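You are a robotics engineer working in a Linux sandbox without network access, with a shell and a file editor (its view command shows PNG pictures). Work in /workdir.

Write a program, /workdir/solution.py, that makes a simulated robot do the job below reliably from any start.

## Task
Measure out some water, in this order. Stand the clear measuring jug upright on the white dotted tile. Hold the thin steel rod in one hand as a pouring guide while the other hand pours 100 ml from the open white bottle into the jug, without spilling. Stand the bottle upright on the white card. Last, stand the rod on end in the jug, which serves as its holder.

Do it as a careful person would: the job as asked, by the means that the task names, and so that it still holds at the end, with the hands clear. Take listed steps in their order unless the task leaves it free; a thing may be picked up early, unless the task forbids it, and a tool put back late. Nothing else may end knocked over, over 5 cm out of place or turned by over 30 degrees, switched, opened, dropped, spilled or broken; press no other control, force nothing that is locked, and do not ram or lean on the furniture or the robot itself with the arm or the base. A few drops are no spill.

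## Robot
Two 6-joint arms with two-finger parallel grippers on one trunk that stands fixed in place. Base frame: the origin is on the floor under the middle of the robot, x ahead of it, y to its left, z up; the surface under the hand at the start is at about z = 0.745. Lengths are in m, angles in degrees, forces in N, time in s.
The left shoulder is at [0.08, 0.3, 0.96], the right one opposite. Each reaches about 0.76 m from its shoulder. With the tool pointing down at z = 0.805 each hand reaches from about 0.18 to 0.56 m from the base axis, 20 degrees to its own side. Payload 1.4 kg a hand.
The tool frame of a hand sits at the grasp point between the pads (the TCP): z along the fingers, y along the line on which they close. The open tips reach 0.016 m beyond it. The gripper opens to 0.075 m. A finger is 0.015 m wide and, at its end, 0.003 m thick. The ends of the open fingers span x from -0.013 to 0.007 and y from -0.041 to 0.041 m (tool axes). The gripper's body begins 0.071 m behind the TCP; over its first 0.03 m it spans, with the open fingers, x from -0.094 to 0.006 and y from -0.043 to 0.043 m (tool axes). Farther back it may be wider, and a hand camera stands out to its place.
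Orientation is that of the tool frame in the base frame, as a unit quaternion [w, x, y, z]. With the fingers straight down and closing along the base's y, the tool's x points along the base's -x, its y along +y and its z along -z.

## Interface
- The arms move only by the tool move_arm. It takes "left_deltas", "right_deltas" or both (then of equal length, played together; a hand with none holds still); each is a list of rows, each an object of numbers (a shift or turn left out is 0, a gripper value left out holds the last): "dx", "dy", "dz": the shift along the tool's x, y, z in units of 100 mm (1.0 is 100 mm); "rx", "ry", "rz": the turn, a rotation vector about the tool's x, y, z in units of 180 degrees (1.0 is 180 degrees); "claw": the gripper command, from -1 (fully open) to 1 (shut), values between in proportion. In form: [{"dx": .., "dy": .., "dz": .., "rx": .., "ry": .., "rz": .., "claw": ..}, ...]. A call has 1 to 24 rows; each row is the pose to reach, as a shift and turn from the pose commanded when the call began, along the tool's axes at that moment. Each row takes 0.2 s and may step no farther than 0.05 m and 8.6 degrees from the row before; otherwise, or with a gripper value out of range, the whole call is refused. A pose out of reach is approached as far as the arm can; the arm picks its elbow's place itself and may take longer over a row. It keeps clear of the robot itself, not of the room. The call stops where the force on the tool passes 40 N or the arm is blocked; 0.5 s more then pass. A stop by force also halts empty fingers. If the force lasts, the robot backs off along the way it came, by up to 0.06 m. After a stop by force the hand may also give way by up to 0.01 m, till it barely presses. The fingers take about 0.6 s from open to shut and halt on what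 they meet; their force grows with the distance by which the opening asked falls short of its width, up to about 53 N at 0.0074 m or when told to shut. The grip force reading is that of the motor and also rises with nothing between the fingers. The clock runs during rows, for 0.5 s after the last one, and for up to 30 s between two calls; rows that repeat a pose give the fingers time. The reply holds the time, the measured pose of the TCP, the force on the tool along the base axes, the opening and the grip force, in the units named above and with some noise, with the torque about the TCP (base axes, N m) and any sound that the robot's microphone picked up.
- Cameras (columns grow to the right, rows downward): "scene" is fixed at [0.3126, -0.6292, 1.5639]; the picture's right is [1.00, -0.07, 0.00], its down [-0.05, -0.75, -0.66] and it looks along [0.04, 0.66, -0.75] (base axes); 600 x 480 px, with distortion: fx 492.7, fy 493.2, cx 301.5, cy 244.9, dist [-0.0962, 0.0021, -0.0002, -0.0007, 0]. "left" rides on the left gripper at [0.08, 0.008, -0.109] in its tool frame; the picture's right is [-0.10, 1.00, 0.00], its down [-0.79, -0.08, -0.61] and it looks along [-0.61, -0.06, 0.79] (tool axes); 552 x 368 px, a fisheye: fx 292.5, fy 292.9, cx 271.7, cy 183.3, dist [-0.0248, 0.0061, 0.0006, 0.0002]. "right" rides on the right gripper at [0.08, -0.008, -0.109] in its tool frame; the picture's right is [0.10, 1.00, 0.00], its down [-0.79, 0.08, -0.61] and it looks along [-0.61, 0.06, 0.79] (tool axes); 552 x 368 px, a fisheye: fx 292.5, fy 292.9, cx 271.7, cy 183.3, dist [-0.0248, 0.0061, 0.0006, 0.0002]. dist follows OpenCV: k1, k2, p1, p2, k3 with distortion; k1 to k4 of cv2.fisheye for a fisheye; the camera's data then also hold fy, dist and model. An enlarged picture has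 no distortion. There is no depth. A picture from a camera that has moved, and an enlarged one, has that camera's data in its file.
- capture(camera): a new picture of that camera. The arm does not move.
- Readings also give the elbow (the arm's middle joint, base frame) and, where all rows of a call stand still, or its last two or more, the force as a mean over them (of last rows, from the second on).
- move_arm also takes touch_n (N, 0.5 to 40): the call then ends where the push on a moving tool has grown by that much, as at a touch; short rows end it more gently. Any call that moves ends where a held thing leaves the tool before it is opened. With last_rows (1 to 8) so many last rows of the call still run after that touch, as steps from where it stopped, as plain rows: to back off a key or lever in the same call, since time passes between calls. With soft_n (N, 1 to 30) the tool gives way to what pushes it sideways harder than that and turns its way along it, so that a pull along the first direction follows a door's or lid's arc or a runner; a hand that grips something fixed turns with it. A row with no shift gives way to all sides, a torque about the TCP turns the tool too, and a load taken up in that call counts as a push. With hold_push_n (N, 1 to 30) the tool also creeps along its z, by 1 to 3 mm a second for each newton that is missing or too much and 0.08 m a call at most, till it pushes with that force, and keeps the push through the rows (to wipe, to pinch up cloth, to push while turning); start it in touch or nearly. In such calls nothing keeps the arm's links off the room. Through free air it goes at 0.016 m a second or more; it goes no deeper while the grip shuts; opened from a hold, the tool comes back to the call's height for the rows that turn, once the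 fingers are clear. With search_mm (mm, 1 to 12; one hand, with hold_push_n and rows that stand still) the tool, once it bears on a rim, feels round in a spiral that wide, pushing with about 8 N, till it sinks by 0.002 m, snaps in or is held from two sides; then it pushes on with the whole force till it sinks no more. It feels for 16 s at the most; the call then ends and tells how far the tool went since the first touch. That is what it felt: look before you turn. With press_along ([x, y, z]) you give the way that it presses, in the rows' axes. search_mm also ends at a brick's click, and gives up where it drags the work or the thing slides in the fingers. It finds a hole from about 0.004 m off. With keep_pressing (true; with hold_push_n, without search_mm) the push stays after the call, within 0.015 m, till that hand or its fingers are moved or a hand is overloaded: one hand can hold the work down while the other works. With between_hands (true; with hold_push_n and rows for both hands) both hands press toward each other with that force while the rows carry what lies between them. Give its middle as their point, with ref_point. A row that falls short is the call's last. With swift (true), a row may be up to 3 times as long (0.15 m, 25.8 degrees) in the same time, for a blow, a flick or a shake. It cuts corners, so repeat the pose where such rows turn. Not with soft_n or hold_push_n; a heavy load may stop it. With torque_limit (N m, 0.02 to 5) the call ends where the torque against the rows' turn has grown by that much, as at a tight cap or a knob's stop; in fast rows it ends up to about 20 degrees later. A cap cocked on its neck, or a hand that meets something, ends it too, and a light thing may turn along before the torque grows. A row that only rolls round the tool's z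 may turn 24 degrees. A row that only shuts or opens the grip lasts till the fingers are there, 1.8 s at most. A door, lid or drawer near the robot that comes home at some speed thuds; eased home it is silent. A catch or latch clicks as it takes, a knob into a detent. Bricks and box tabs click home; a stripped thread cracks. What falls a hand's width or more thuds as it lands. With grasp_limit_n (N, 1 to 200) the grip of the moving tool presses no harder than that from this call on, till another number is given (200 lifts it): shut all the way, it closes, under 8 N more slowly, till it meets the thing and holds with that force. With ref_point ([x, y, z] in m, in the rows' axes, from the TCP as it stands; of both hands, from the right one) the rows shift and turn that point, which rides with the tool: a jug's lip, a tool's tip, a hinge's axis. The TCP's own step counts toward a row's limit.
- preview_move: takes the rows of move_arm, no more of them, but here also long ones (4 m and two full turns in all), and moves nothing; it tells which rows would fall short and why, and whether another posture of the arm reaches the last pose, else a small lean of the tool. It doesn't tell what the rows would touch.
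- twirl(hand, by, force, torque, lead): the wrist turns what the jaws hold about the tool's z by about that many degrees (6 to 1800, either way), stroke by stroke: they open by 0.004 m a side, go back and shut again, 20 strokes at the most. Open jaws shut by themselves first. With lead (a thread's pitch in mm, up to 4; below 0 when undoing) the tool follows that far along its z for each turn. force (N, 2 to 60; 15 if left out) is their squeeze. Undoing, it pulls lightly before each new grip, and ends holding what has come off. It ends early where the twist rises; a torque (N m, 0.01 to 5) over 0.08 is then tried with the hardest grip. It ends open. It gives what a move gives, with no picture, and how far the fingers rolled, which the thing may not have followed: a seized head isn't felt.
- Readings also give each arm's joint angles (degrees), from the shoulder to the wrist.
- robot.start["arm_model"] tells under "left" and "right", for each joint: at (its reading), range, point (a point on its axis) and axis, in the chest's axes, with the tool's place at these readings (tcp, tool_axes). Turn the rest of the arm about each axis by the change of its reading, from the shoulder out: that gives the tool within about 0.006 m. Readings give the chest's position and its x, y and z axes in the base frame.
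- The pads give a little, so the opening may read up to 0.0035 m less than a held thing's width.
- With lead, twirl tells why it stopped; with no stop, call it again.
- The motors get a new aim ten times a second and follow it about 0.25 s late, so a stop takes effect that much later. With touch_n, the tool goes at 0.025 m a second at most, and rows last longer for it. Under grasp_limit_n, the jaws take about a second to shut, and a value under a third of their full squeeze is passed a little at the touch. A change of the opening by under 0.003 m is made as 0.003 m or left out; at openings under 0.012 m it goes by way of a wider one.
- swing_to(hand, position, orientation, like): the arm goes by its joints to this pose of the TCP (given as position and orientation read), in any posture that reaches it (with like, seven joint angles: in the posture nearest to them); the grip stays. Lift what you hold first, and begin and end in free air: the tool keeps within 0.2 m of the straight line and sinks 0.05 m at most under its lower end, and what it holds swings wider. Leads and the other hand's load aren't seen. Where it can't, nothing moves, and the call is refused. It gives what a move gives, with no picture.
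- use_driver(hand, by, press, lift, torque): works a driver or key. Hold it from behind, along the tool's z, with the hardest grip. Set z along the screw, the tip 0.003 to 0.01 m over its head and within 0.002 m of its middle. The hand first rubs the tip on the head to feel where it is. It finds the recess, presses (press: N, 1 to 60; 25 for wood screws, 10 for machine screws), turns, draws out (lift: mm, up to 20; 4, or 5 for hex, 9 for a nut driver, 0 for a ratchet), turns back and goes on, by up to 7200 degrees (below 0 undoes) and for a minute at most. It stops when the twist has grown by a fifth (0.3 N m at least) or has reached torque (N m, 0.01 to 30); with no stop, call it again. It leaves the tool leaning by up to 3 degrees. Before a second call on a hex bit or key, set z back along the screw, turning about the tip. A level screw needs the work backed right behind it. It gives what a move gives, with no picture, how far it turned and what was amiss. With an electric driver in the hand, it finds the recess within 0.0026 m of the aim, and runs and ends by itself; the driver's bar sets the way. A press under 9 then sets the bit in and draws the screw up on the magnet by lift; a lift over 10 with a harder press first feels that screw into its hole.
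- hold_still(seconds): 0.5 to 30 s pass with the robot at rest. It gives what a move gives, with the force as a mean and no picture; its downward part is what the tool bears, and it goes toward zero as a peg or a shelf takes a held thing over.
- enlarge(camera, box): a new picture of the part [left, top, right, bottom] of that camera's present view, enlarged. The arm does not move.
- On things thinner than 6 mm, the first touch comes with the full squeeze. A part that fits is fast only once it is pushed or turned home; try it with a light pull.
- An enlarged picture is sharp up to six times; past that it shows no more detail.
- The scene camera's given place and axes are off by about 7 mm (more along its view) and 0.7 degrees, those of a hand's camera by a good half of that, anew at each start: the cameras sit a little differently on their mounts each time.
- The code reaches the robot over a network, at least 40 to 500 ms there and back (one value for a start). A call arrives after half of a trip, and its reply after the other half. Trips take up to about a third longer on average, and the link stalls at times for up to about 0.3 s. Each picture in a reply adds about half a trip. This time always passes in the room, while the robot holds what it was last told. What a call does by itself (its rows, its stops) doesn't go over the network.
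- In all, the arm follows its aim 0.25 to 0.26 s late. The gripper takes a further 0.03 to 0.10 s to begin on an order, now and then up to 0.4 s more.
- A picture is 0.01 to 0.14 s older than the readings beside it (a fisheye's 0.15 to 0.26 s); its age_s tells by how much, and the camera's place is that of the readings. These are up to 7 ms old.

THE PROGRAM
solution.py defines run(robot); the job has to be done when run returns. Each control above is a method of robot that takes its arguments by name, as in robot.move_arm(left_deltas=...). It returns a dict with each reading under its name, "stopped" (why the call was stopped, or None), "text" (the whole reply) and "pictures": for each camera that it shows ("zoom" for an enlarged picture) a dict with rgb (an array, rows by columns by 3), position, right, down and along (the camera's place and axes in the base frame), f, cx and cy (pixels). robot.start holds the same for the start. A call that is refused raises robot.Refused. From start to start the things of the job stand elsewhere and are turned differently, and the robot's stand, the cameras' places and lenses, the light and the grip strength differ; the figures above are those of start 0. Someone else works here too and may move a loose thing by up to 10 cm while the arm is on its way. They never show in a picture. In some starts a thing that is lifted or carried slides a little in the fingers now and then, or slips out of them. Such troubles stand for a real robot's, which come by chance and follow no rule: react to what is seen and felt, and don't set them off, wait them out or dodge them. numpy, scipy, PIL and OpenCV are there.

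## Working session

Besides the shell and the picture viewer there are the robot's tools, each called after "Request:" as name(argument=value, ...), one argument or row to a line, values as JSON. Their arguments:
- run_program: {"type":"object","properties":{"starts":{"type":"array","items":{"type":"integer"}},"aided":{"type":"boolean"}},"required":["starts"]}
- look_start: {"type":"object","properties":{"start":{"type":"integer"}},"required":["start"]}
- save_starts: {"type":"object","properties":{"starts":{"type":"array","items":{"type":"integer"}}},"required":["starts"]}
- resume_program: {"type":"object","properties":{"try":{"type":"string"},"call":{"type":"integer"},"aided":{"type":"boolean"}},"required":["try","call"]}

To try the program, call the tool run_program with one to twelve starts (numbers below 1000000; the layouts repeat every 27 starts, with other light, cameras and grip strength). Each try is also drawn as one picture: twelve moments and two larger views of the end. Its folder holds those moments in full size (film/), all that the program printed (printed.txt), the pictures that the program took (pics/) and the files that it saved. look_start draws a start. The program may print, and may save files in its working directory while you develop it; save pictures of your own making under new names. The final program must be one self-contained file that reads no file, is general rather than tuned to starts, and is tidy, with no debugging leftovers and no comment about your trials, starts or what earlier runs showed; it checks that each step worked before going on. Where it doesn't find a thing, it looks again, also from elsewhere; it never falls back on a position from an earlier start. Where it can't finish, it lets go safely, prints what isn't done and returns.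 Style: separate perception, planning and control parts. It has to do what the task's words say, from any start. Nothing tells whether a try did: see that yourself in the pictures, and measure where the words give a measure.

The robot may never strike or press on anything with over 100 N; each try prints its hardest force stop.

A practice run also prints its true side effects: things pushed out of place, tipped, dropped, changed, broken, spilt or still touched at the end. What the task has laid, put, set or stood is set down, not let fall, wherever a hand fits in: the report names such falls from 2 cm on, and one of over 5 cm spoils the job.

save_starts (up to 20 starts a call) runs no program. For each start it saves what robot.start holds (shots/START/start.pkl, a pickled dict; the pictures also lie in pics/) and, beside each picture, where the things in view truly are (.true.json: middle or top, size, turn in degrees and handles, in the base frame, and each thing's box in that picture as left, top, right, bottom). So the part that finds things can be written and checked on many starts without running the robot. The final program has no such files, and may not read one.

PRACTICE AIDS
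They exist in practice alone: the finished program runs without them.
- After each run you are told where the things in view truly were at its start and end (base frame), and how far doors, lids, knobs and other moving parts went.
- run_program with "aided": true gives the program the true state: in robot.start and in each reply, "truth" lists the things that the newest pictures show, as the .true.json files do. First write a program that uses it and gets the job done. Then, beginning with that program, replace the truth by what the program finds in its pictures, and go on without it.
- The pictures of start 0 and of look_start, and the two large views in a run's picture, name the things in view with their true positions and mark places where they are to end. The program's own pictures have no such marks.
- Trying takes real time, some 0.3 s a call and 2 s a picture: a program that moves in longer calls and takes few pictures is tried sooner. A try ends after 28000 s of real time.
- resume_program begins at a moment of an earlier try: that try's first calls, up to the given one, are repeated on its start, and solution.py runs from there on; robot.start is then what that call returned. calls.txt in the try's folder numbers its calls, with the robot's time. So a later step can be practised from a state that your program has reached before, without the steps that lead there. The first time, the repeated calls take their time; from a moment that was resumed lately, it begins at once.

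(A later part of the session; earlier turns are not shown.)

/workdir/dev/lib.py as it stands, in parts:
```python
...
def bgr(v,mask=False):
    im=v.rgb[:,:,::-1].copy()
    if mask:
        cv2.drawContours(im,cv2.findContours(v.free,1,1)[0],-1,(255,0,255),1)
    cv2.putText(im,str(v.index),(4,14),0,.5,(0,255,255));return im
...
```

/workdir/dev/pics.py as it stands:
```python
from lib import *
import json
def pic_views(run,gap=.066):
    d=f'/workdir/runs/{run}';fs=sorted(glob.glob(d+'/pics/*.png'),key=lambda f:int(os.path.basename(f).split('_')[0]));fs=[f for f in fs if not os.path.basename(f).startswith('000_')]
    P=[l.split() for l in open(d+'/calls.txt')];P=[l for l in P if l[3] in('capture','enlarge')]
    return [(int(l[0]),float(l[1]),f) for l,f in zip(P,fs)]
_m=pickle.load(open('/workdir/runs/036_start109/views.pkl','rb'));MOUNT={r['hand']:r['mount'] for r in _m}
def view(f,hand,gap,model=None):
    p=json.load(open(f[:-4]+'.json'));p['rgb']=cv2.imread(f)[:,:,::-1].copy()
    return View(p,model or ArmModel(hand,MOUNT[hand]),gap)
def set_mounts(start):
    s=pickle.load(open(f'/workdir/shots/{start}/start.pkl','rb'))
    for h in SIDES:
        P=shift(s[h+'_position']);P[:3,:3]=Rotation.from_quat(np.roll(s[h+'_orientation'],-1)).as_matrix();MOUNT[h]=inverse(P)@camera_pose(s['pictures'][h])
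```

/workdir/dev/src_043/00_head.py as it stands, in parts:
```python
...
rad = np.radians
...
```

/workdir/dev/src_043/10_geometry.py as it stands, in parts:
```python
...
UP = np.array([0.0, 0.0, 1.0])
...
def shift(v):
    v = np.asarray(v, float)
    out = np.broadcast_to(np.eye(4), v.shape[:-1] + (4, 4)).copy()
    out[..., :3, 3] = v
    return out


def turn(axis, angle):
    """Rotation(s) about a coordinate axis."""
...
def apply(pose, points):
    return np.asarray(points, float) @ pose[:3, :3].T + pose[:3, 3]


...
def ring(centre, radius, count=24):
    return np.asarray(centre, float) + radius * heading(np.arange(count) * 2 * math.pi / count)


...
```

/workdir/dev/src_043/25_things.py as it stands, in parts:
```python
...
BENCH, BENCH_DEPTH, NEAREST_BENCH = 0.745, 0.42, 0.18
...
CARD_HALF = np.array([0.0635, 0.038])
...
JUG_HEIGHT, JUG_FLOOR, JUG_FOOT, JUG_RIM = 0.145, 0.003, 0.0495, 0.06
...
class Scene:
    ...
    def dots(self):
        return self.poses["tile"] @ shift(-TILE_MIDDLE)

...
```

View /workdir/dev/b.png

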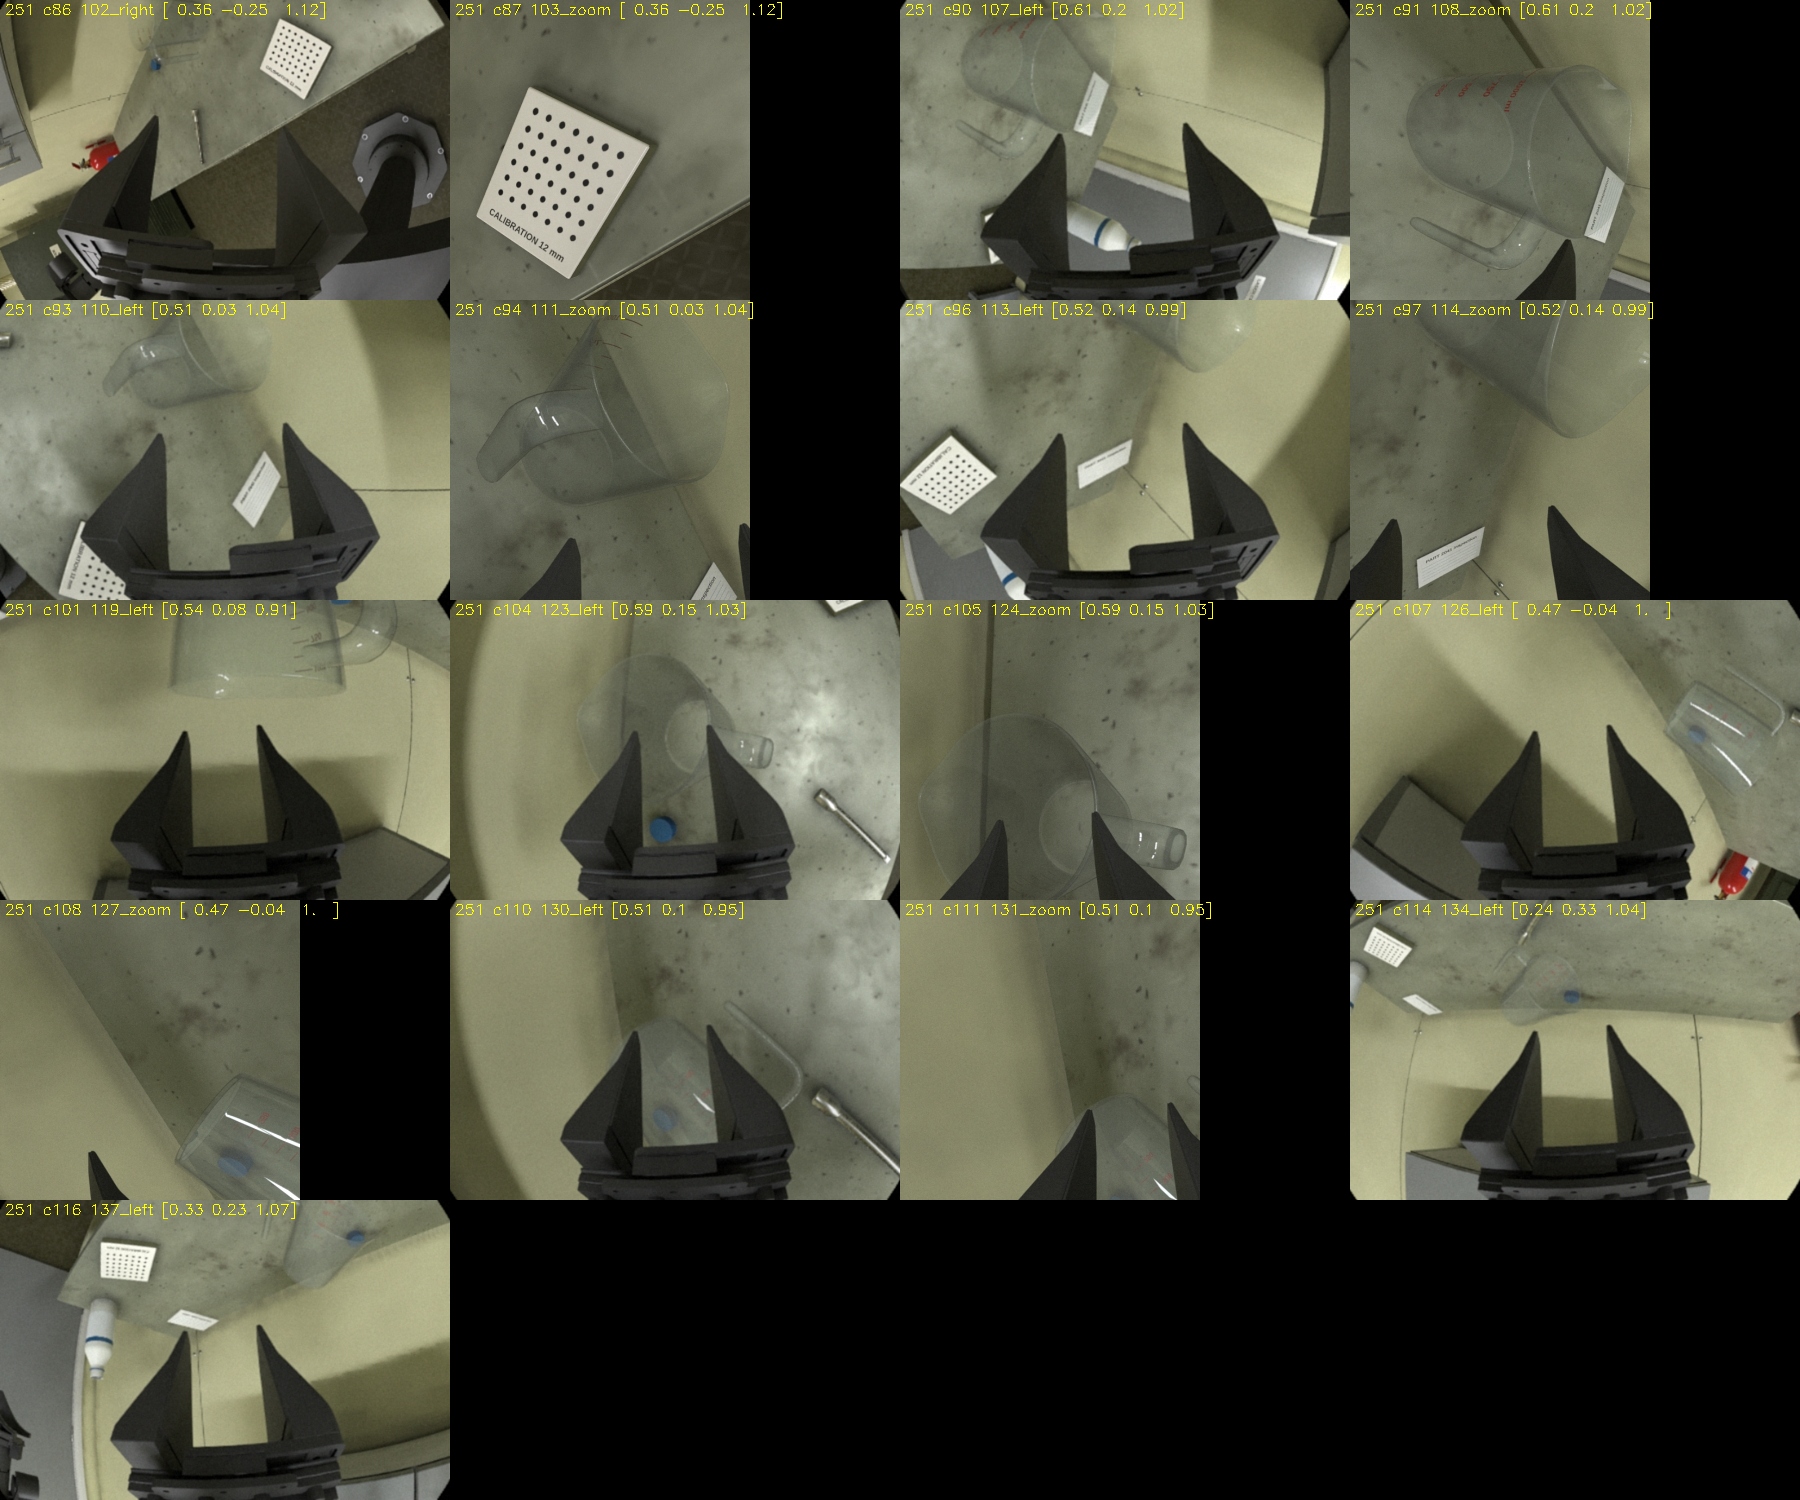

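View /workdir/dev/a.png

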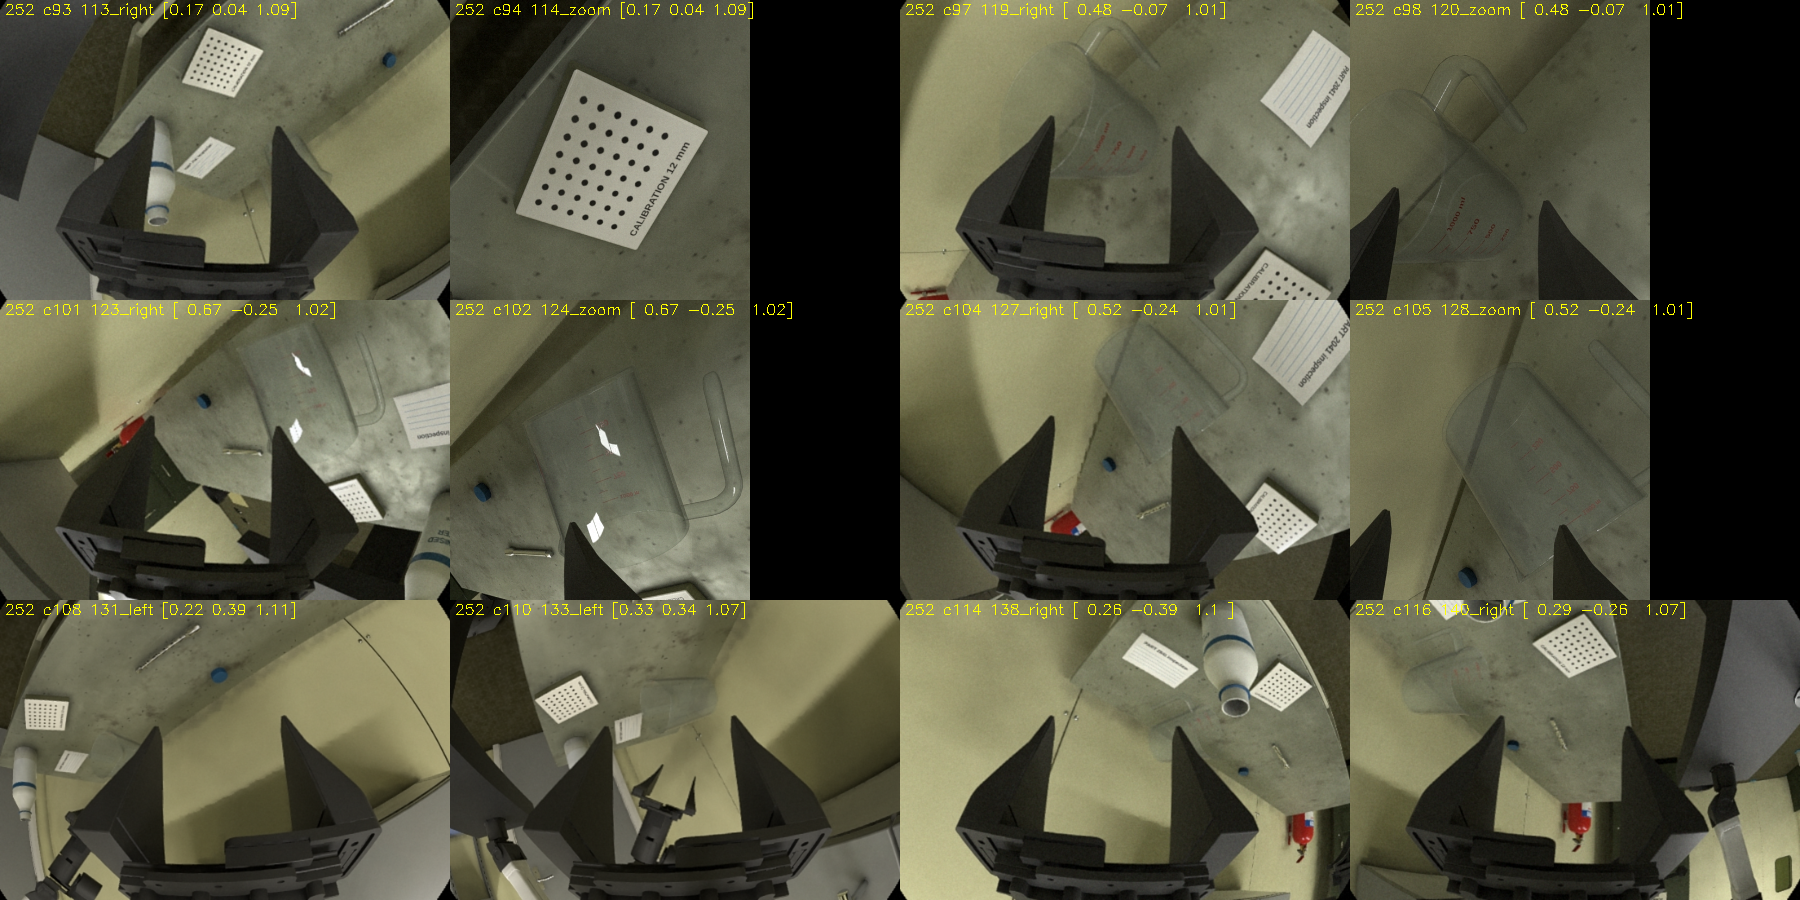

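```bash
cd /workdir && cat src/40_planning.py
```

```text
# ======================================================================================
# Planning: free space
# ======================================================================================

# The arm as balls (x, y, z, radius) in the frames of its links.
LINK_BALLS = {1: [(0, 0, z, 0.038) for z in (0.1, 0.16, 0.22)],
              2: [(0, 0, 0, 0.05), (0.04, 0, 0.05, 0.045)] + [(x, 0, 0.06, 0.036) for x in (0.09, 0.14, 0.19, 0.245)],
              3: [(0.04, 0, 0.03, 0.035), (0.074, 0, 0.065, 0.04)]}
PALM_BALLS = ([(-0.044, 0, z, 0.032) for z in (-0.166, -0.135, -0.105)]
              + [(0.09, 0, -0.122, 0.023), (0.055, 0, -0.122, 0.01), (0.02, 0, -0.122, 0.01)]
              + [(x, y, -0.08, 0.019) for x in (-0.011, -0.044, -0.077) for y in (-0.027, 0, 0.027)])
FINGER_BALLS = [(0, 0.002, 0.01, 0.007), (-0.003, 0.004, -0.002, 0.009), (-0.006, 0.006, -0.016, 0.012),
                (-0.006, 0.011, -0.036, 0.014), (-0.027, 0.008, -0.03, 0.014), (-0.006, 0.014, -0.055, 0.016),
                (-0.035, 0.014, -0.052, 0.016), (-0.06, 0.016, -0.052, 0.013), (-0.085, 0.018, -0.053, 0.011)]


def hand_balls(gap):
    return np.array(PALM_BALLS + [(x, side * (gap / 2 + y), z, r) for side in (-1, 1) for x, y, z, r in FINGER_BALLS])


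def arm_balls(frames, hand):
    """Centres (..., n, 3) and radii of the balls that stand for the arm and for the hand with its load."""
    centres, radii = [], []
    for link, balls in [*LINK_BALLS.items(), (5, hand)]:
        balls, frame = np.array(balls, float), frames[..., link, :, :]
        centres.append(balls[:, :3] @ np.swapaxes(frame[..., :3, :3], -1, -2) + frame[..., None, :3, 3])
        radii.append(balls[:, 3])
    return np.concatenate(centres, -2), np.concatenate(radii)


def block(low, high):
    """An obstacle is a function that gives the distance of points from it."""
    middle, half = (np.array(high) + low) / 2, (np.array(high) - low) / 2

    def distance(points):
        out = np.abs(points - middle) - half
        return norm(np.maximum(out, 0)) + np.minimum(out.max(-1), 0)
    return distance


def post(place, radius, top):
    def distance(points):
        out = np.stack([norm(points[..., :2] - place[:2]) - radius, points[..., 2] - top], -1)
        return norm(np.maximum(out, 0)) + np.minimum(out.max(-1), 0)
    return distance


def cluster(balls):
    centres, radii = balls[:, :3], balls[:, 3]

    def distance(points):
        square = (points ** 2).sum(-1)[..., None] - 2 * points @ centres.T + (centres ** 2).sum(-1)
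        return (np.sqrt(np.maximum(square, 0)) - radii).min(-1)
    return distance


def shell(pose, outline):
    """A thin wall that comes from turning an outline of (radius, height) points about the z axis."""
    back, starts, steps = inverse(pose), outline[:-1], np.diff(outline, axis=0)

    def distance(points):
        local = apply(back, points)
        off = np.stack([norm(local[..., :2]), local[..., 2]], -1)[..., None, :] - starts
        share = np.clip((off * steps).sum(-1) / (steps ** 2).sum(-1), 0, 1)
        return norm(off - share[..., None] * steps).min(-1)
    return distance


def widened(obstacle, margin):
    return lambda points: obstacle(points) - margin


def bench_top(points):
    return points[..., 2] - BENCH


def brink(bench_edge):
    """Keeps a load over the bench. It bears only on the last of an arm's balls, which belongs to the load."""
    def distance(points):
        out = np.full(points.shape[:-1], np.inf)
        out[..., -1] = points[..., -1, 0] - bench_edge - 0.04
        return out
    return distance


def furniture(bench_edge):
    """The robot's stand and mast, and the wall and the wall cupboard behind the bench's front edge."""
    return [block([-0.08, -0.44, 0], [0.175, 0.44, 0.86]), post(np.array([-0.047, 0]), 0.035, 2.0),
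            block([bench_edge + 0.44, -2, 0], [2, 2, 2]), block([bench_edge + 0.2, -0.08, 1.145], [2, 2, 2])]


def obstacles(scene, without=()):
    out = [bench_top, *furniture(scene.bench_edge)]
    for name, pose in scene.poses.items():
        if name in without:
            continue
        if name == "jug":
            out += [shell(pose, JUG_OUTLINE), cluster(placed(pose, JUG_FITTINGS))]
        elif name == "bottle":
            out.append(widened(cluster(placed(pose, BOTTLE_BALLS)), 0.005))
        elif name == "rod":
            out.append(cluster(placed(pose, ROD_BALLS)))
        elif name in ("tile", "cap"):
            out.append(post(pose[:3, 3], 0.07 if name == "tile" else CAP_RADIUS, TILE_TOP))
    return out


def connect(start, goal, stops, free):
    """A way to the goal through some of the stops, along which each leg is free; or None."""
    trees = [[start]], [[goal]]  # the ways found so far from either end
    for stop in stops:
        ways = []
        for tree in trees:
            near = sorted(tree[1:], key=lambda way: np.abs(way[-1] - stop).sum())[:2]
            ways.append(next(([*way, stop] for way in [tree[0], *near] if free(way[-1], stop)), None))
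            tree += filter(None, ways[-1:])
        if all(ways):
            return ways[0][1:] + ways[1][-2::-1]
    return None


def in_sight(eyes, targets, blockers):
    """For each eye and target, whether nothing lies between them."""
    share = np.linspace(0.04, 0.9, 24)[:, None]
    points = eyes[:, None, None] * share + np.asarray(targets)[:, None] * (1 - share)
    return np.min([blocker(points).min(-1) for blocker in blockers], 0) > 0.002


class Space:
    """What one arm, with a given hand and load, may do among obstacles."""

    def __init__(self, model, hand, obstacles):
        self.model, self.hand, self.obstacles = model, hand, obstacles

    def distances(self, joints):
        """Distance from each obstacle, along the last axis; negative where the posture is out of reach."""
        joints = np.asarray(joints)
        reached = self.model.slack(joints) >= 0
        out = np.full((*joints.shape[:-1], len(self.obstacles) + 2), -1.0)
        if reached.any():
            frames = self.model.frames(joints[reached])
            centres, radii = arm_balls(frames, self.hand)
            # The base joint would have to race if the wrist came close to its axis.
            off_axis = (frames[:, 4, :3, 3] - frames[:, 0, :3, 3])[:, None] @ frames[:, 0, :3, :1]
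            out[reached] = np.stack([off_axis.ravel() - 0.07, self.from_own_arm(frames, centres[:, -len(self.hand):])]
                                    + [(obstacle(centres) - radii).min(-1) for obstacle in self.obstacles], -1)
        return out

    def clearance(self, joints):
        return self.distances(joints).min(-1)

    def from_own_arm(self, frames, centres):
        """Room between the hand's balls and the arm's foot and upper link."""
        upper = (centres - frames[:, 1, None, :3, 3]) @ frames[:, 1, :3, :3]
        upper[..., 2] -= np.clip(upper[..., 2], 0, 0.22)
        shoulder = post(self.model.base[:3, 3], 0.06, 1.0)
        return (np.minimum(norm(upper) - 0.052, shoulder(centres)) - self.hand[:, 3]).min(-1)

    def rooms(self, tools):
        """How much room each obstacle and the joints' limits leave at these poses of the tool."""
        joints = self.model.solve(tools)
        return np.concatenate([self.distances(joints), 0.2 * self.model.slack(joints)[..., None]], -1)

    def room(self, tools):
        return self.rooms(tools).min(-1)

    def room_to_approach(self, tools, distance, height=0.0):
        return np.min([self.room(backed(tools, share * distance, share * height)) for share in (0, 0.5, 1)], 0)

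    def with_hand(self, gap, load=np.empty((0, 4))):
        return Space(self.model, np.vstack([hand_balls(gap), load]), self.obstacles)

    def with_obstacles(self, *more):
        return Space(self.model, self.hand, [*self.obstacles, *more])

    def as_obstacle(self, joints):
        return cluster(np.c_[arm_balls(self.model.frames(joints), self.hand)])

    def level_way(self, start, goal, detours=True, margin=0.014):
        """Poses of the tool that lead from start to goal, turning about the vertical only, or None."""
        ends = self.rooms(np.array([start, goal])) - 0.002

        def free(a, b):
            tools = line(a, b, 0.015, rad(6))
            allowed = [end + 0.1 * norm(tools[:, None, :3, 3] - at[:3, 3]) for end, at in zip(ends, (start, goal))]
            return (self.rooms(tools) >= np.minimum(margin, np.minimum(*allowed))).all()

        if ends.min() < -0.02:
            return None
        if free(start, goal):
            return [goal]
        if not detours:
            return None
        count = 1200
        spread = RANDOM.uniform(0.2, 1, (count, 1))
        away = spread * RANDOM.normal(size=(count, 3)) * [0.1, 0.1, 0.05]
        away[:, 2] = np.abs(away[:, 2])
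        stops = shift(away) @ blend(start, goal, RANDOM.uniform(0, 1, count))
        stops[:, :3, :3] = (turn(Z, spread[:, 0] * RANDOM.normal(0, 0.5, count)) @ stops)[:, :3, :3]
        stops = stops[self.room(stops) >= margin + 0.002]
        detour = sum(norm(stops[:, :3, 3] - end[:3, 3]) for end in (start, goal)) + stops[:, 2, 3]
        return connect(start, goal, stops[np.argsort(detour)][:250], free)

    def route(self, start, goal, margin=0.025):
        """Joint postures that lead from start to goal, or None."""
        start = np.clip(start, JOINT_LOW + self.model.zeros + 1e-6, JOINT_HIGH + self.model.zeros - 1e-6)
        ends = self.distances([start, goal]) - 0.002

        def free(a, b):
            joints = np.linspace(a, b, int(np.abs(b - a).max() / 0.04) + 2)
            allowed = [end + 0.04 * np.abs(joints - at).max(1, keepdims=True) for end, at in zip(ends, (start, goal))]
            return (self.distances(joints) >= np.minimum(margin, np.minimum(*allowed))).all()

        if free(start, goal):
            return [goal]
        spread, share = RANDOM.uniform(0.25, 0.95, (800, 1)) ** 2, RANDOM.beta(0.5, 0.5, (800, 1))
        stops = start + (goal - start) * share + spread * RANDOM.normal(size=(800, 6))
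        stops = stops[self.clearance(stops) >= margin]
        stops = stops[np.argsort(norm(stops - start) + norm(stops - goal))]
        return connect(start, goal, stops, free)

    def viewpoints(self, target, radius, distances, elevations, margin=0.03):
        """Postures from which a ball round the target shows whole, beyond the fingertips."""
        count = 6000
        distance, elevation = RANDOM.uniform(*distances, count), RANDOM.uniform(*elevations, count)
        azimuth, spin = RANDOM.uniform(-math.pi, math.pi, (2, count))
        spare = np.maximum(rad(14) - radius / distance, 0)
        across, down = RANDOM.uniform(-0.4, 0.4, count), rad(-22) + spare * RANDOM.uniform(-1, 1, count)
        cameras = (tool_pose(target, azimuth, elevation, spin) @ shift(np.outer(-distance, UP))
                   @ turn(Y, -across) @ turn(X, down))
        joints = self.model.solve(cameras @ inverse(self.model.mount))
        return joints[self.clearance(joints) >= margin]


def varied(postures, start, count):
    """Postures as unlike each other as may be, in an order that makes for short ways."""
    if not len(postures):
        return []
    chosen = [postures[norm(postures - start).argmin()]]
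    weights = np.array([1, 1.5, 1.5, 1.2, 1.2, 0.6])
    while len(chosen) < count:
        chosen.append(postures[np.min([norm((postures - c) * weights) for c in chosen], 0).argmax()])
    tour = [start]
    while chosen:
        tour.append(chosen.pop(int(np.argmin([np.abs(c - tour[-1]).max() for c in chosen]))))
    return tour[1:]


def arm_views(model, postures, start, target, count):
    """Postures, each near the one before, from which the target is seen closely and from different sides."""
    rays = (model.tool(postures) @ model.mount)[:, :3, 3] - target
    chosen, apart = [], np.full(len(postures), rad(45))
    for _ in range(min(count, len(postures))):
        effort = np.abs(postures - start).max(1)
        index = (4 * apart - 4 * norm(rays) - 2 * np.abs(unit(rays)[:, 2] - 0.8) - 0.4 * effort).argmax()
        apart = np.minimum(apart, np.arccos(np.clip(unit(rays) @ unit(rays[index]), -1, 1)))
        start = postures[index]
        chosen.append(start)
    return chosen
```

```bash
cd /workdir && sed -n 1,290p src/44_moves.py; grep -n "def travel" -A16 src/50_control.py
```

```text
# ======================================================================================
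# Planning: the moves of the job
# ======================================================================================

CARRY = 0.028  # things are carried this far above what they stand on
LIFT = {"jug": CARRY + TILE_TOP - BENCH, "bottle": CARRY, "rod": CARRY}
OPENING = {"jug": 0.042, "bottle": FULL_GAP, "rod": 0.03}
WIDTH = {"jug": 0.011, "bottle": 2 * BOTTLE_RADIUS, "rod": 2 * ROD_RADIUS}
LEAST_WIDTH = {"jug": 0.001, "bottle": 0.063, "rod": 0.006}  # a pinch on the jug's curved wall narrows as it slides
# The open hand comes from, and goes back to, so far behind and above its grasp.
APPROACH = {"jug": (0.03, 0.045), "bottle": (0.06, 0), "rod": (0.06, 0)}
# The hand that guides has the rod nearly in line with its fingers; the bend lets it reach farther with the rod upright.
ROD_BEND = rad(15)
ROD_IN_LINE = shift(PAD_DEPTH * UP) @ turn(Y, math.pi + ROD_BEND) @ shift(-ROD_PINCH * UP)
ROD_ENTRY = 0.05  # the rod goes this far along its axis to come to the bottle's lip
ROD_RELEASE = 0.022  # the opening that lets go of it inside the jug
# Grasps of the bottle, the handiest first: pitch, height, roll.
BOTTLE_GRASPS = ((25, 0.08, 0), (20, 0.085, 0), (15, 0.09, 0), (30, 0.08, 0),
                 (25, 0.085, 180), (35, 0.08, 180), (38, 0.072, 0))
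POUR_TILTS = rad([0, 25, 45, 68, 80, 92, 103])


def best_first(scores, count):
    """Indices of the best scores, as far as they are positive."""
    order = np.argsort(-scores.ravel())[:count]
    return [np.unravel_index(k, scores.shape) for k in order if scores.flat[k] > 0]


def liking(room, wish, ample=0.025):
    """Score that is positive where there is any room, and weighs more room against other wishes."""
    return np.where(room > 0.002, 1 + np.minimum(room, ample) / ample + 0.1 * wish, 0)


def loaded(space, name, in_hand):
    return space.with_hand(WIDTH[name], placed(in_hand, BALLS[name]))


def plan_jug_grasp(space, jug, target):
    """Score and pose (in the jug's frame) of the best pinch on the rim that can take the jug to the target."""
    angle, side, pitch = grid(rad(np.r_[-150:-44:15, 45:151:15]), (-1, 1), rad([22, 30, 37, 45, 60, 75, 90]))
    # The fingers go as deep as the hand's body allows. If they come in flat, they overlap the wall behind the TCP.
    depth = np.interp(pitch, rad([22, 37, 45, 75]), [0.015, 0.028, 0.028, 0.02])
    ahead = np.interp(pitch, rad([37, 60]), [0.016, 0])
    grasps = (turn(Z, angle) @ shift([JUG_RIM, 0, JUG_HEIGHT]) @ turn(Y, JUG_TAPER) @ shift(np.outer(-depth, UP))
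              @ tool_pose(np.outer(side * ahead, [0, 1, 0]), side * math.pi / 2, pitch))
    opened, lifted = space.with_hand(OPENING["jug"]), raised(jug, LIFT["jug"]) @ grasps
    room = np.minimum(opened.room_to_approach(jug @ grasps, *APPROACH["jug"]), opened.room(lifted))
    last_resort = (pitch < rad(25)) | (np.abs(angle) > rad(140))
    scores = liking(room, pitch - np.abs(np.cos(angle))) * np.where(last_resort, 0.1, 1)
    found = []
    for detours, count in ((False, len(scores)), (True, 20)):
        for index in best_first(scores, count):
            plan = plan_set_down(space, "jug", inverse(grasps[index]), lifted[index], target, detours)
            if plan:
                found.append((plan[0] + scores[index], grasps[index]))
                if detours or len(found) == 30:
                    break
        if any(score > 2.7 for score, _ in found):
            break
    return max(found, key=lambda entry: entry[0], default=None)


def resting_poses(space, name, in_hand, start, target):
    """Scores and poses of the tool, best first, for standing a held thing on the target."""
    yaws = rad(np.arange(-180, 180, 7.5))
    tools = shift(target) @ turn(Z, yaws) @ inverse(in_hand)
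    room = np.minimum(space.with_hand(OPENING[name]).room_to_approach(tools, *APPROACH[name]),
                      loaded(space, name, in_hand).room(raised(tools, CARRY)))
    # The jug's handle is to point away from where the bottle will pour.
    wish = np.minimum(3 * np.cos(yaws - rad(90)), 0.5) if name == "jug" else 0
    scores = liking(room, wish - norm(difference(tools, start)[0]), 0.02)
    return [(scores[index], tools[index]) for index in best_first(scores, 10)[::2]]


def plan_set_down(space, name, in_hand, start, target, detours=True):
    """Score, final pose of the tool and the way to above it, for standing a held thing on the target; or None."""
    carrying, choices = loaded(space, name, in_hand), resting_poses(space, name, in_hand, start, target)
    for roundabout in sorted({False, detours}):
        for score, tool in choices:
            way = carrying.level_way(start, raised(tool, CARRY), roundabout)
            if way:
                return score - 0.4 * roundabout, tool, way
    return None


def rod_pinch(rods, pitch, roll, along=ROD_PINCH):
    """Tool that pinches the rod, pitched towards its foot, with the fingers closing level."""
    azimuth = np.arctan2(-rods[..., 1, 2], -rods[..., 0, 2])
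    return backed(tool_pose(rods[..., :3, 3] + along * rods[..., :3, 2], azimuth, pitch, roll), PAD_DEPTH)


def rod_raising(rods, pitch, roll, count):
    """Poses of the tool that swing a loosely pinched rod into line with the fingers.

    The rod's foot stays on the bench while its other end is lifted and the hand then tips over.
    """
    rise, slope = rad(42) + ROD_BEND * np.array([roll == 0, roll != 0])
    stage = np.linspace(0, 2, count)
    rises = np.interp(stage, [0, 1, 2], [0, rad(42), rise])
    pitches = np.interp(stage, [0, 1, 2], [pitch, math.pi / 2, slope])
    lifted = rods[..., None, :, :] @ shift([ROD_FOOT, 0, 0]) @ turn(Y, -rises) @ shift([-ROD_FOOT, 0, 0])
    return rod_pinch(lifted, pitches, roll)


def room_to_pinch(space, tools):
    """The room for pinching the lying rod, for which the fingertips go down to the bench."""
    above = space.with_hand(OPENING["rod"]).room_to_approach(raised(tools, 0.014), *APPROACH["rod"])
    return np.minimum(above, 0.2 * space.model.slack(space.model.solve(tools)))


def room_to_raise(space, rods, pitch, roll):
    tools = rod_raising(rods, pitch, roll, 7)
    after = np.concatenate([tools[..., 1:, :, :], raised(tools[..., -1:, :, :], CARRY)], -3)
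    return np.minimum(room_to_pinch(space, tools[..., 0, :, :]), space.with_hand(WIDTH["rod"]).room(after).min(-1))


ROD_GRASPS = list(zip(*grid(rad([90, 78, 102]), (0, math.pi))))


def plan_rod_raising(space, rod):
    """Poses of the tool from the pinch to the raised rod, or None if there is no room for that where it lies."""
    scores = np.array([liking(room_to_raise(space, rod, pitch, roll) - 0.003, -8 * abs(pitch - math.pi / 2), 0.008)
                       for pitch, roll in ROD_GRASPS])
    return rod_raising(rod, *ROD_GRASPS[scores.argmax()], 25) if scores.max() > 0 else None


def plan_rod_shift(space, scene):
    """Pinch on the rod, and the way to a place on the bench where there is room to raise it; or None."""
    rod = scene["rod"]
    x, y, yaw = grid(scene.bench_edge + np.arange(0.08, 0.32, 0.04), np.arange(0.05, 0.42, 0.04),
                     rad(np.arange(0, 360, 20)))
    places = lying_rod(np.c_[x, y], yaw)
    room = np.maximum(*(room_to_raise(space, places, math.pi / 2, roll) for roll in (0, math.pi)))
    ends = places[:, None] @ np.array([(0, 0, 0, 1), (0, 0, ROD_LENGTH, 1)])[:, :, None]
    room = np.where(ends[:, :, 0, 0].min(1) > scene.bench_edge + 0.05, room, 0)
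    grasps = list(zip(*grid(rad([90, 78, 102, 66, 114]), (0, math.pi), (0.07, 0.04, 0.1, ROD_PINCH))))
    rooms = np.array([room_to_pinch(space, rod_pinch(rod, *grasp)) for grasp in grasps])
    for (choice,) in best_first(liking(rooms, -np.arange(len(grasps)) / 10, 0.012), 10):
        pinch, tools = rod_pinch(rod, *grasps[choice]), rod_pinch(places, *grasps[choice])
        carrying = loaded(space, "rod", inverse(pinch) @ rod)
        spin, way = difference(tools, pinch)
        fits = np.min([room, room_to_pinch(space, tools), carrying.room(raised(tools, 0.012))], 0)
        for index in best_first(liking(fits - 0.006, -norm(spin) - 8 * norm(way), 0.004), 10):
            way = carrying.level_way(raised(pinch, CARRY), raised(tools[index], CARRY))
            if way:
                return pinch, tools[index], way
    return None


def plan_rod_rest(space, jug, in_hand):
    """Poses of the tool with the rod over the jug, and standing inside it, about to lean on the wall; or None."""
    carrying, opened = loaded(space, "rod", in_hand), space.with_hand(ROD_RELEASE)
    bearing, gap, spin = grid(rad(np.arange(0, 360, 10)), (0.01, 0.014, 0.02), rad(np.arange(0, 360, 15)))
    for margin, lean in zip(*grid((0.006, 0.003), rad([11, 15, 19, 23, 26, 29]))):
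        out = JUG_RIM - ROD_RADIUS - gap - (JUG_HEIGHT - JUG_FLOOR) * np.tan(lean)
        rods = leaning_rod(jug[:3, 3] + out[:, None] * heading(bearing), bearing, lean)
        tools = rods @ turn(Z, spin) @ inverse(in_hand)
        room = np.minimum(opened.room_to_approach(tools, *APPROACH["rod"]), carrying.room(raised(tools, CARRY)))
        for (index,) in best_first((room >= margin) * (1 + room - 2 * gap), 30):
            for more, inward in zip(*grid(rad([0, 10, 20, 30]), (0.08, 0.04, 0))):
                mouth = jug[:3, 3] + (JUG_HEIGHT + 0.012) * UP + (out[index] - inward * more) * heading(bearing[index])
                entry = leaning_rod(mouth, bearing[index], lean + more) @ turn(Z, spin[index]) @ inverse(in_hand)
                way_in = line(entry, raised(tools[index], CARRY))
                if carrying.room(entry) > 2 * margin and carrying.room(way_in).min() > margin - 0.001:
                    return entry, tools[index]
    return None


@dataclass
class Pour:
    """How the bottle is tipped over the jug."""
    mouth: np.ndarray  # the middle of the jug's mouth
    bearing: float  # the way in which the bottle points
    back: float  # how far its lip stays short of the middle

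    def bottle(self, tilt):
        """The bottle's pose at this tilt; upright, it stands off beside the jug."""
        rise = np.interp(tilt, rad([0, 40, 68]), [0.01, 0.025, 0])
        clear = (self.height + rise) * np.sin(tilt) - (BOTTLE_RADIUS - BOTTLE_LIP + 0.012)
        back = np.maximum(JUG_RIM - clear / np.maximum(np.cos(tilt), 1e-3), self.back)
        return (shift(self.mouth) @ turn(Z, self.bearing) @ shift(np.stack([-back, 0 * back, self.height + rise], -1))
                @ turn(Y, tilt) @ shift([-BOTTLE_LIP, 0, -BOTTLE_HEIGHT]))

    @property
    def height(self):
        return (BOTTLE_RADIUS - BOTTLE_LIP + 0.012 + (JUG_RIM - self.back) * math.cos(rad(68))) / math.sin(rad(68))

    @property
    def lip(self):
        return self.mouth + self.height * UP - self.back * heading(self.bearing)


def pours(space, jug, in_hand):
    """Ways of pouring, best first: score, the pour, and the bottle's pose in the hand turned about its axis to suit."""
    carrying, found = loaded(space, "bottle", in_hand), []
    across = math.atan2(*inverse(in_hand)[1::-1, 2])
    spins = rad(np.arange(-90, 91, 7.5))
    turned = in_hand @ turn(Z, across - spins + math.pi / 2)
    for bearing, back in zip(*grid(rad(np.arange(40, 171, 10)), (-0.012, 0.003, 0.018))):
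        pour = Pour(jug[:3, 3] + JUG_HEIGHT * UP, bearing, back)
        room = carrying.room(pour.bottle(POUR_TILTS)[:, None] @ inverse(turned))
        scores = liking(room.min(0), -np.abs(spins - rad(20)), 0.012)
        found += [(scores[index], pour, turned[index]) for index in best_first(scores, 2)]
    return sorted(found, key=lambda entry: -entry[0])


def dots_in_sight(model, tools, dots, blockers):
    """How many of the tile's dots the hand's camera sees from these poses of the tool."""
    cameras = tools @ model.mount
    local = (dots - cameras[:, None, :3, 3]) @ cameras[:, :3, :3]
    in_picture = (np.abs(np.arctan2(local[..., :2], local[..., 2:])) < rad([46, 32])).all(-1)
    return (in_picture & in_sight(cameras[:, :3, 3], dots, blockers)).sum(-1)


def guide_pose(pour, slant, veer, spin, below):
    """The rod just before the lip, with so much of it below, slanting so that the water falls onto it."""
    frame = shift(pour.lip + (ROD_RADIUS + 0.003) / np.cos(slant)[..., None] * heading(pour.bearing))
    return frame @ turn(Z, pour.bearing + veer) @ turn(Y, slant) @ turn(Z, spin) @ shift(np.outer(-below, UP))


def room_as_read(guiding, guides, pouring, postures):
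    """Room between the arms where their readings put them, which is what the robot goes by in keeping them apart."""
    other = [np.c_[arm_balls(frames, hand_balls(WIDTH["bottle"]))] for frames in pouring.read_frames(postures)]
    centres, radii = arm_balls(guiding.read_frames(guiding.solve(guides)), hand_balls(WIDTH["rod"]))
    return (cluster(np.vstack(other))(centres) - radii).min(-1)


def plan_guide(space, pouring, pour, bottle_in_hand, rod_in_hand, dots):
    """Score and pose of the hand that holds the rod to the bottle's lip and sees the dots under the jug."""
    slant, veer, spin, below = grid(rad([18, 26, 34, 42]), rad([-36, -18, 0, 18, 36]),
                                    rad(np.arange(0, 360, 15)), (0.084, 0.096))
    rods = guide_pose(pour, slant, veer, spin, below)
    tools = rods @ inverse(rod_in_hand)
    postures = pouring.model.solve(pour.bottle(POUR_TILTS) @ inverse(bottle_in_hand))
    others = [pouring.as_obstacle(joints) for joints in postures]
    room = loaded(space, "rod", rod_in_hand).room_to_approach(tools, ROD_ENTRY)
    good = np.flatnonzero(room > 0.002)
    if len(good):
        room[good] = np.min([room[good], space.with_hand(WIDTH["rod"]).with_obstacles(*others).room(tools[good]),
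                             room_as_read(space.model, tools[good], pouring.model, postures)], 0)
    found = []
    for index in best_first(liking(room, -8 * slant - np.abs(veer), 0.007), 40):
        blockers = [others[3], others[-1], cluster(placed(rods[index], ROD_BALLS)),
                    cluster(placed(tools[index], hand_balls(WIDTH["rod"])[len(PALM_BALLS):]))]
        seen = dots_in_sight(space.model, tools[index][None], dots, blockers)[0]
        sight = (tools[index] @ space.model.mount)[:3, 3] - dots.mean(0)
        oblique = min(norm(sight[:2]) / sight[2], 0.29)  # water displaces the dots more when they are seen from aside
        if seen >= 14:
            merit = seen / 5 + 14 * oblique - 8 * slant[index] - abs(veer[index])
            found.append((liking(room[index], merit, 0.007), tools[index]))
    return max(found, key=lambda entry: entry[0], default=None)


def guided_pours(guiding, pouring, jug, bottle_in_hand, rod_in_hand, dots):
    """Plans, best first: the pour, the bottle's pose in the hand turned to suit it, and the guiding hand's pose."""
    plans = []
    for score, pour, turned in pours(pouring, jug, bottle_in_hand)[:40]:
        guide = plan_guide(guiding, loaded(pouring, "bottle", turned), pour, turned, rod_in_hand, dots)
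        if guide:
            plans.append((score + guide[0], pour, turned, guide[1]))
        if len(plans) >= 8:
            break
    return [plan[1:] for plan in sorted(plans, key=lambda plan: -plan[0])]


def bottle_grasps(space, bottle, card):
    """Poses of the tool that grip the bottle, first those that are best for standing it on the card."""
    yaws, plans = rad(np.arange(-180, 180, 5)), []
    for rank, (pitch, height, roll) in enumerate(BOTTLE_GRASPS):
        grasp = tool_pose(height * UP, 0, rad(pitch), rad(roll))
        tools = shift(bottle[:3, 3]) @ turn(Z, yaws) @ grasp
        room = space.with_hand(FULL_GAP).room_to_approach(tools, *APPROACH["bottle"])
        joints = np.nan_to_num(space.model.solve(tools))
        scores = liking(room, -np.abs(joints[:, 4]) - 0.7 * rank, 0.015)
        if scores.max() > 0:
            tool = tools[scores.argmax()]
            rests = resting_poses(space, "bottle", inverse(grasp), tool, card)
            plans.append((scores.max() + (rests[0][0] if rests else -1), tool))
    return [tool for _, tool in sorted(plans, key=lambda plan: -plan[0])]


def bottle_holds(tilts):
    """Millilitres that the bottle can hold at these tilts."""
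    heights = np.arange(0.003, BOTTLE_HEIGHT, 0.002)
    radii = np.interp(heights, [0.126, 0.163], [BOTTLE_RADIUS - 0.001, BOTTLE_LIP - 0.001])
    level = ((BOTTLE_HEIGHT - heights) / np.tan(np.asarray(tilts))[..., None] - BOTTLE_LIP + 0.001) / radii
    level = np.clip(level, -1, 1)
    return 1e6 * 0.002 * (radii ** 2 * (np.arccos(-level) + level * np.sqrt(1 - level ** 2))).sum(-1)


134:    def travel(self, route):
135-        """Go through free air by way of these joint postures."""
136-        corners = [self.wanted + self.trim, *route]
137-        postures = np.vstack([np.linspace(a, b, int(np.abs(b - a).max() / 0.02) + 2)[1:]
138-                              for a, b in zip(corners, corners[1:])])
139-        self.follow(postures, 0.034, rad(6.2), np.zeros(6))
140-
141-    def glide(self, *poses, step=0.02, swing=rad(5)):
142-        """Take the tool along straight lines through these true poses."""
143-        postures = self.model.solve(polyline([self.aim, *poses]))
144-        if not np.isfinite(postures).all():
145-            raise Trouble(f"a pose is out of the {self.name} arm's reach")
146-        self.follow(postures, step, swing)
147-
148-    def haul(self, *poses):
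149-        """Glide with a load, in short stages, so that it does not sag on the way."""
150-        for pose in polyline([self.aim, *poses], 0.07, rad(25)):
```

```bash
cd /workdir/dev && export OMP_NUM_THREADS=1 OPENBLAS_NUM_THREADS=1 && cat plan4.py; sed -n 1,103p ../src/25_things.py | grep -nE "JUG_|BOTTLE_|class Scene|def " | cut -c1-170; cat > q95.py <<'E'
from pics import *
V=pic_views('044_start252')
for c,t,f in V:
    if c in (97,98):
        v=view(f,'right',.075)
        im=bgr(v)
        J=shift([.648,-.09,BENCH])@turn(Z,rad(-78))@shift([-.0143,0,0])
        dots(im,v,np.vstack([ring(J[:3,3],.05,60),ring(J[:3,3]+JUG_HEIGHT*UP,JUG_RIM,60)]))
        C=shift([.514,-.217,BENCH])@turn(Z,rad(96));dots(im,v,apply(C,np.array([[a*CARD_HALF[0],b*CARD_HALF[1],0] for a in(-1,1) for b in(-1,1)])),(0,255,0))
        if c==97: cv2.imwrite('a.png',cv2.resize(im,None,fx=2,fy=2))
E
python q95.py
```

```text
from plan3 import *
def arm_ob(h,tool,gap,name=None,ih=None):
    s=Space(M[h],hand_balls(gap),[]);s=loaded(s,name,ih) if name else s
    return s.as_obstacle(M[h].solve(tool))
def whole(sc):
    t=time.time();out=[]
    J={h:plan_jug_grasp(sp(h,sc,['jug']),sc['jug'],sc.place('tile')) for h in SIDES}
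    if not any(J.values()): return ['JUG FAIL']
    h=max(J,key=lambda h:J[h][0]+.3*(h=='left') if J[h] else 0);g=J[h][1];Q=plan_set_down(sp(h,sc,['jug']),'jug',inverse(g),raised(sc["jug"],LIFT["jug"])@g,sc.place('tile'))
    if Q is None: return ['JUGWAY FAIL']
    sc.poses['jug']=Q[1]@inverse(g);out+=[h[0]]
    S=sp('left',sc,['rod']);R=plan_rod_raising(S,sc['rod'])
    if R is None:
        Q=plan_rod_shift(S,sc);out+=['shift', 'FAIL' if Q is None else f'{norm(difference(Q[0],Q[1])[1]):.2f}']
    del sc.poses['rod']
    S=sp('right',sc,['bottle']);Ts=bottle_grasps(S,sc['bottle'],sc.place('card'))
    if not Ts: return out+['GRASP FAIL']
    bp=sc.poses.pop('bottle');dots=apply(sc.dots(),TILE_DOTS);dots=dots[norm(dots-sc.place('jug'))<.04]
    best=None
    for k,T in enumerate(Ts):
        P=guided_pours(sp('left',sc,[],False),sp('right',sc,[],False),sc['jug'],inverse(T)@bp,ROD_IN_LINE,dots)
        if best is None or len(P)>len(best[1]): best=(T,P,k)
        if len(P)>=3: break
    T,P,k=best;out+=[f'grasp#{k} {np.degrees(math.asin(-T[2,2])):.0f} {"up" if T[2,0]>0 else "dn"} n{len(P)}']
    if not P: return out+['POUR FAIL']
    pour,b2,G=P[0];e=(G@M['left'].mount)[:3,3]-sc.place('jug');inc=np.degrees(math.atan2(norm(e[:2]),e[2]));rod=G@ROD_IN_LINE;out+=[f'bearing {np.degrees(pour.bearing):.0f} slant {np.degrees(tilt_of(rod)):.0f} inc {inc:.0f} room {loaded(sp("left",sc,[],False),"rod",ROD_IN_LINE).room(G[None])[0]:.3f}']
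    L=loaded(sp('left',sc,[],False),'rod',ROD_IN_LINE);out+=[f'entry {L.room(line(G,backed(G,ROD_ENTRY))).min():.3f}']
    S=loaded(sp('right',sc,[],False),'bottle',b2).with_obstacles(arm_ob('left',backed(G,ROD_ENTRY),.011,'rod',ROD_IN_LINE))
    up=pour.bottle(0.)@inverse(b2);w=S.level_way(raised(T,CARRY),up);out+=['way',len(w) if w else 'FAIL']
    Q=plan_set_down(S,'bottle',b2,up,sc.place('card'));out+=['card',f'{Q[0]:.1f} {len(Q[2])}' if Q else 'FAIL']
    sc.poses['bottle']=shift(sc.place('card'))
    Q=plan_rod_rest(sp('left',sc),sc['jug'],ROD_IN_LINE)
    if Q is None: out+=['rest FAIL']
    else:
        a,r=np.array(Q)@ROD_IN_LINE;top=apply(r,[0,0,.143]);out+=[f'rest lean {np.degrees(tilt_of(r)):.0f}/{np.degrees(tilt_of(a)):.0f} gap {JUG_RIM-ROD_RADIUS-norm((top-sc.place("jug"))[:2]):.3f}']
    return out+[f'{time.time()-t:.1f}s']
if __name__=='__main__':
  for s in (map(int,sys.argv[1:]) if len(sys.argv)>1 else range(27)): print(s,*whole(scene_of(s)),flush=True)
12:JUG_HEIGHT, JUG_FLOOR, JUG_FOOT, JUG_RIM = 0.145, 0.003, 0.0495, 0.06
13:JUG_TAPER = math.atan2(JUG_RIM - JUG_FOOT, JUG_HEIGHT)
14:JUG_OUTLINE = np.array([(0, 0), (JUG_FOOT, 0), (JUG_RIM, JUG_HEIGHT)])
15:JUG_FITTINGS = np.array([(-0.06, 0, 0.136, 0.012), (0.068, 0, 0.133, 0.011), (0.082, 0, 0.133, 0.011)]
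18:BOTTLE_HEIGHT, BOTTLE_RADIUS, BOTTLE_LIP = 0.188, 0.034, 0.014
19:BOTTLE_BALLS = np.array([(0, 0, z, 0.035) for z in np.linspace(0.035, 0.124, 5)]
29:def jug_radius(height):
30:    return JUG_FOOT + height * math.tan(JUG_TAPER)
33:JUG_BALLS = np.vstack([JUG_FITTINGS, [(*point, 0.012) for z in (0.012, 0.05, 0.09, 0.133)
35:HEIGHTS = {"jug": JUG_HEIGHT, "bottle": BOTTLE_HEIGHT, "rod": ROD_LENGTH}
36:BALLS = {"jug": JUG_BALLS, "bottle": BOTTLE_BALLS, "rod": ROD_BALLS}
39:def lying_rod(middle, yaw):
46:def leaning_rod(place, bearing, lean):
49:    return shift(place + JUG_FLOOR * UP) @ turn(Z, bearing) @ tipped
52:def middle_of(name, pose):
56:def apart(name, pose, other):
60:def placed(pose, balls):
65:class Scene:
70:    def __getitem__(self, name):
73:    def place(self, name):
76:    def dots(self):
79:    def on_bench(self, points):
83:    def ground(self, points):
88:    def standing(self, name, points):
92:        leans = (name == "jug") & (0 < norm(off)) & (norm(off) < JUG_FOOT - 0.004)
93:        lean = leans * np.arcsin((TILE_TOP - BENCH) / (norm(off) + JUG_FOOT))
94:        heel = turn(Z, yaw_of(self["tile"]) + np.arctan2(off[..., 1], off[..., 0])) @ shift([JUG_FOOT, 0, 0])
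97:    def landing(self, name, pose):Traceback (most recent call last):
  File "/workdir/dev/q95.py", line 6, in <module>
    im=bgr(v)
  File "/workdir/dev/lib.py", line 16, in bgr
    cv2.putText(im,str(v.index),(4,14),0,.5,(0,255,255));return im
                       ^^^^^^^
AttributeError: 'View' object has no attribute 'index'
```

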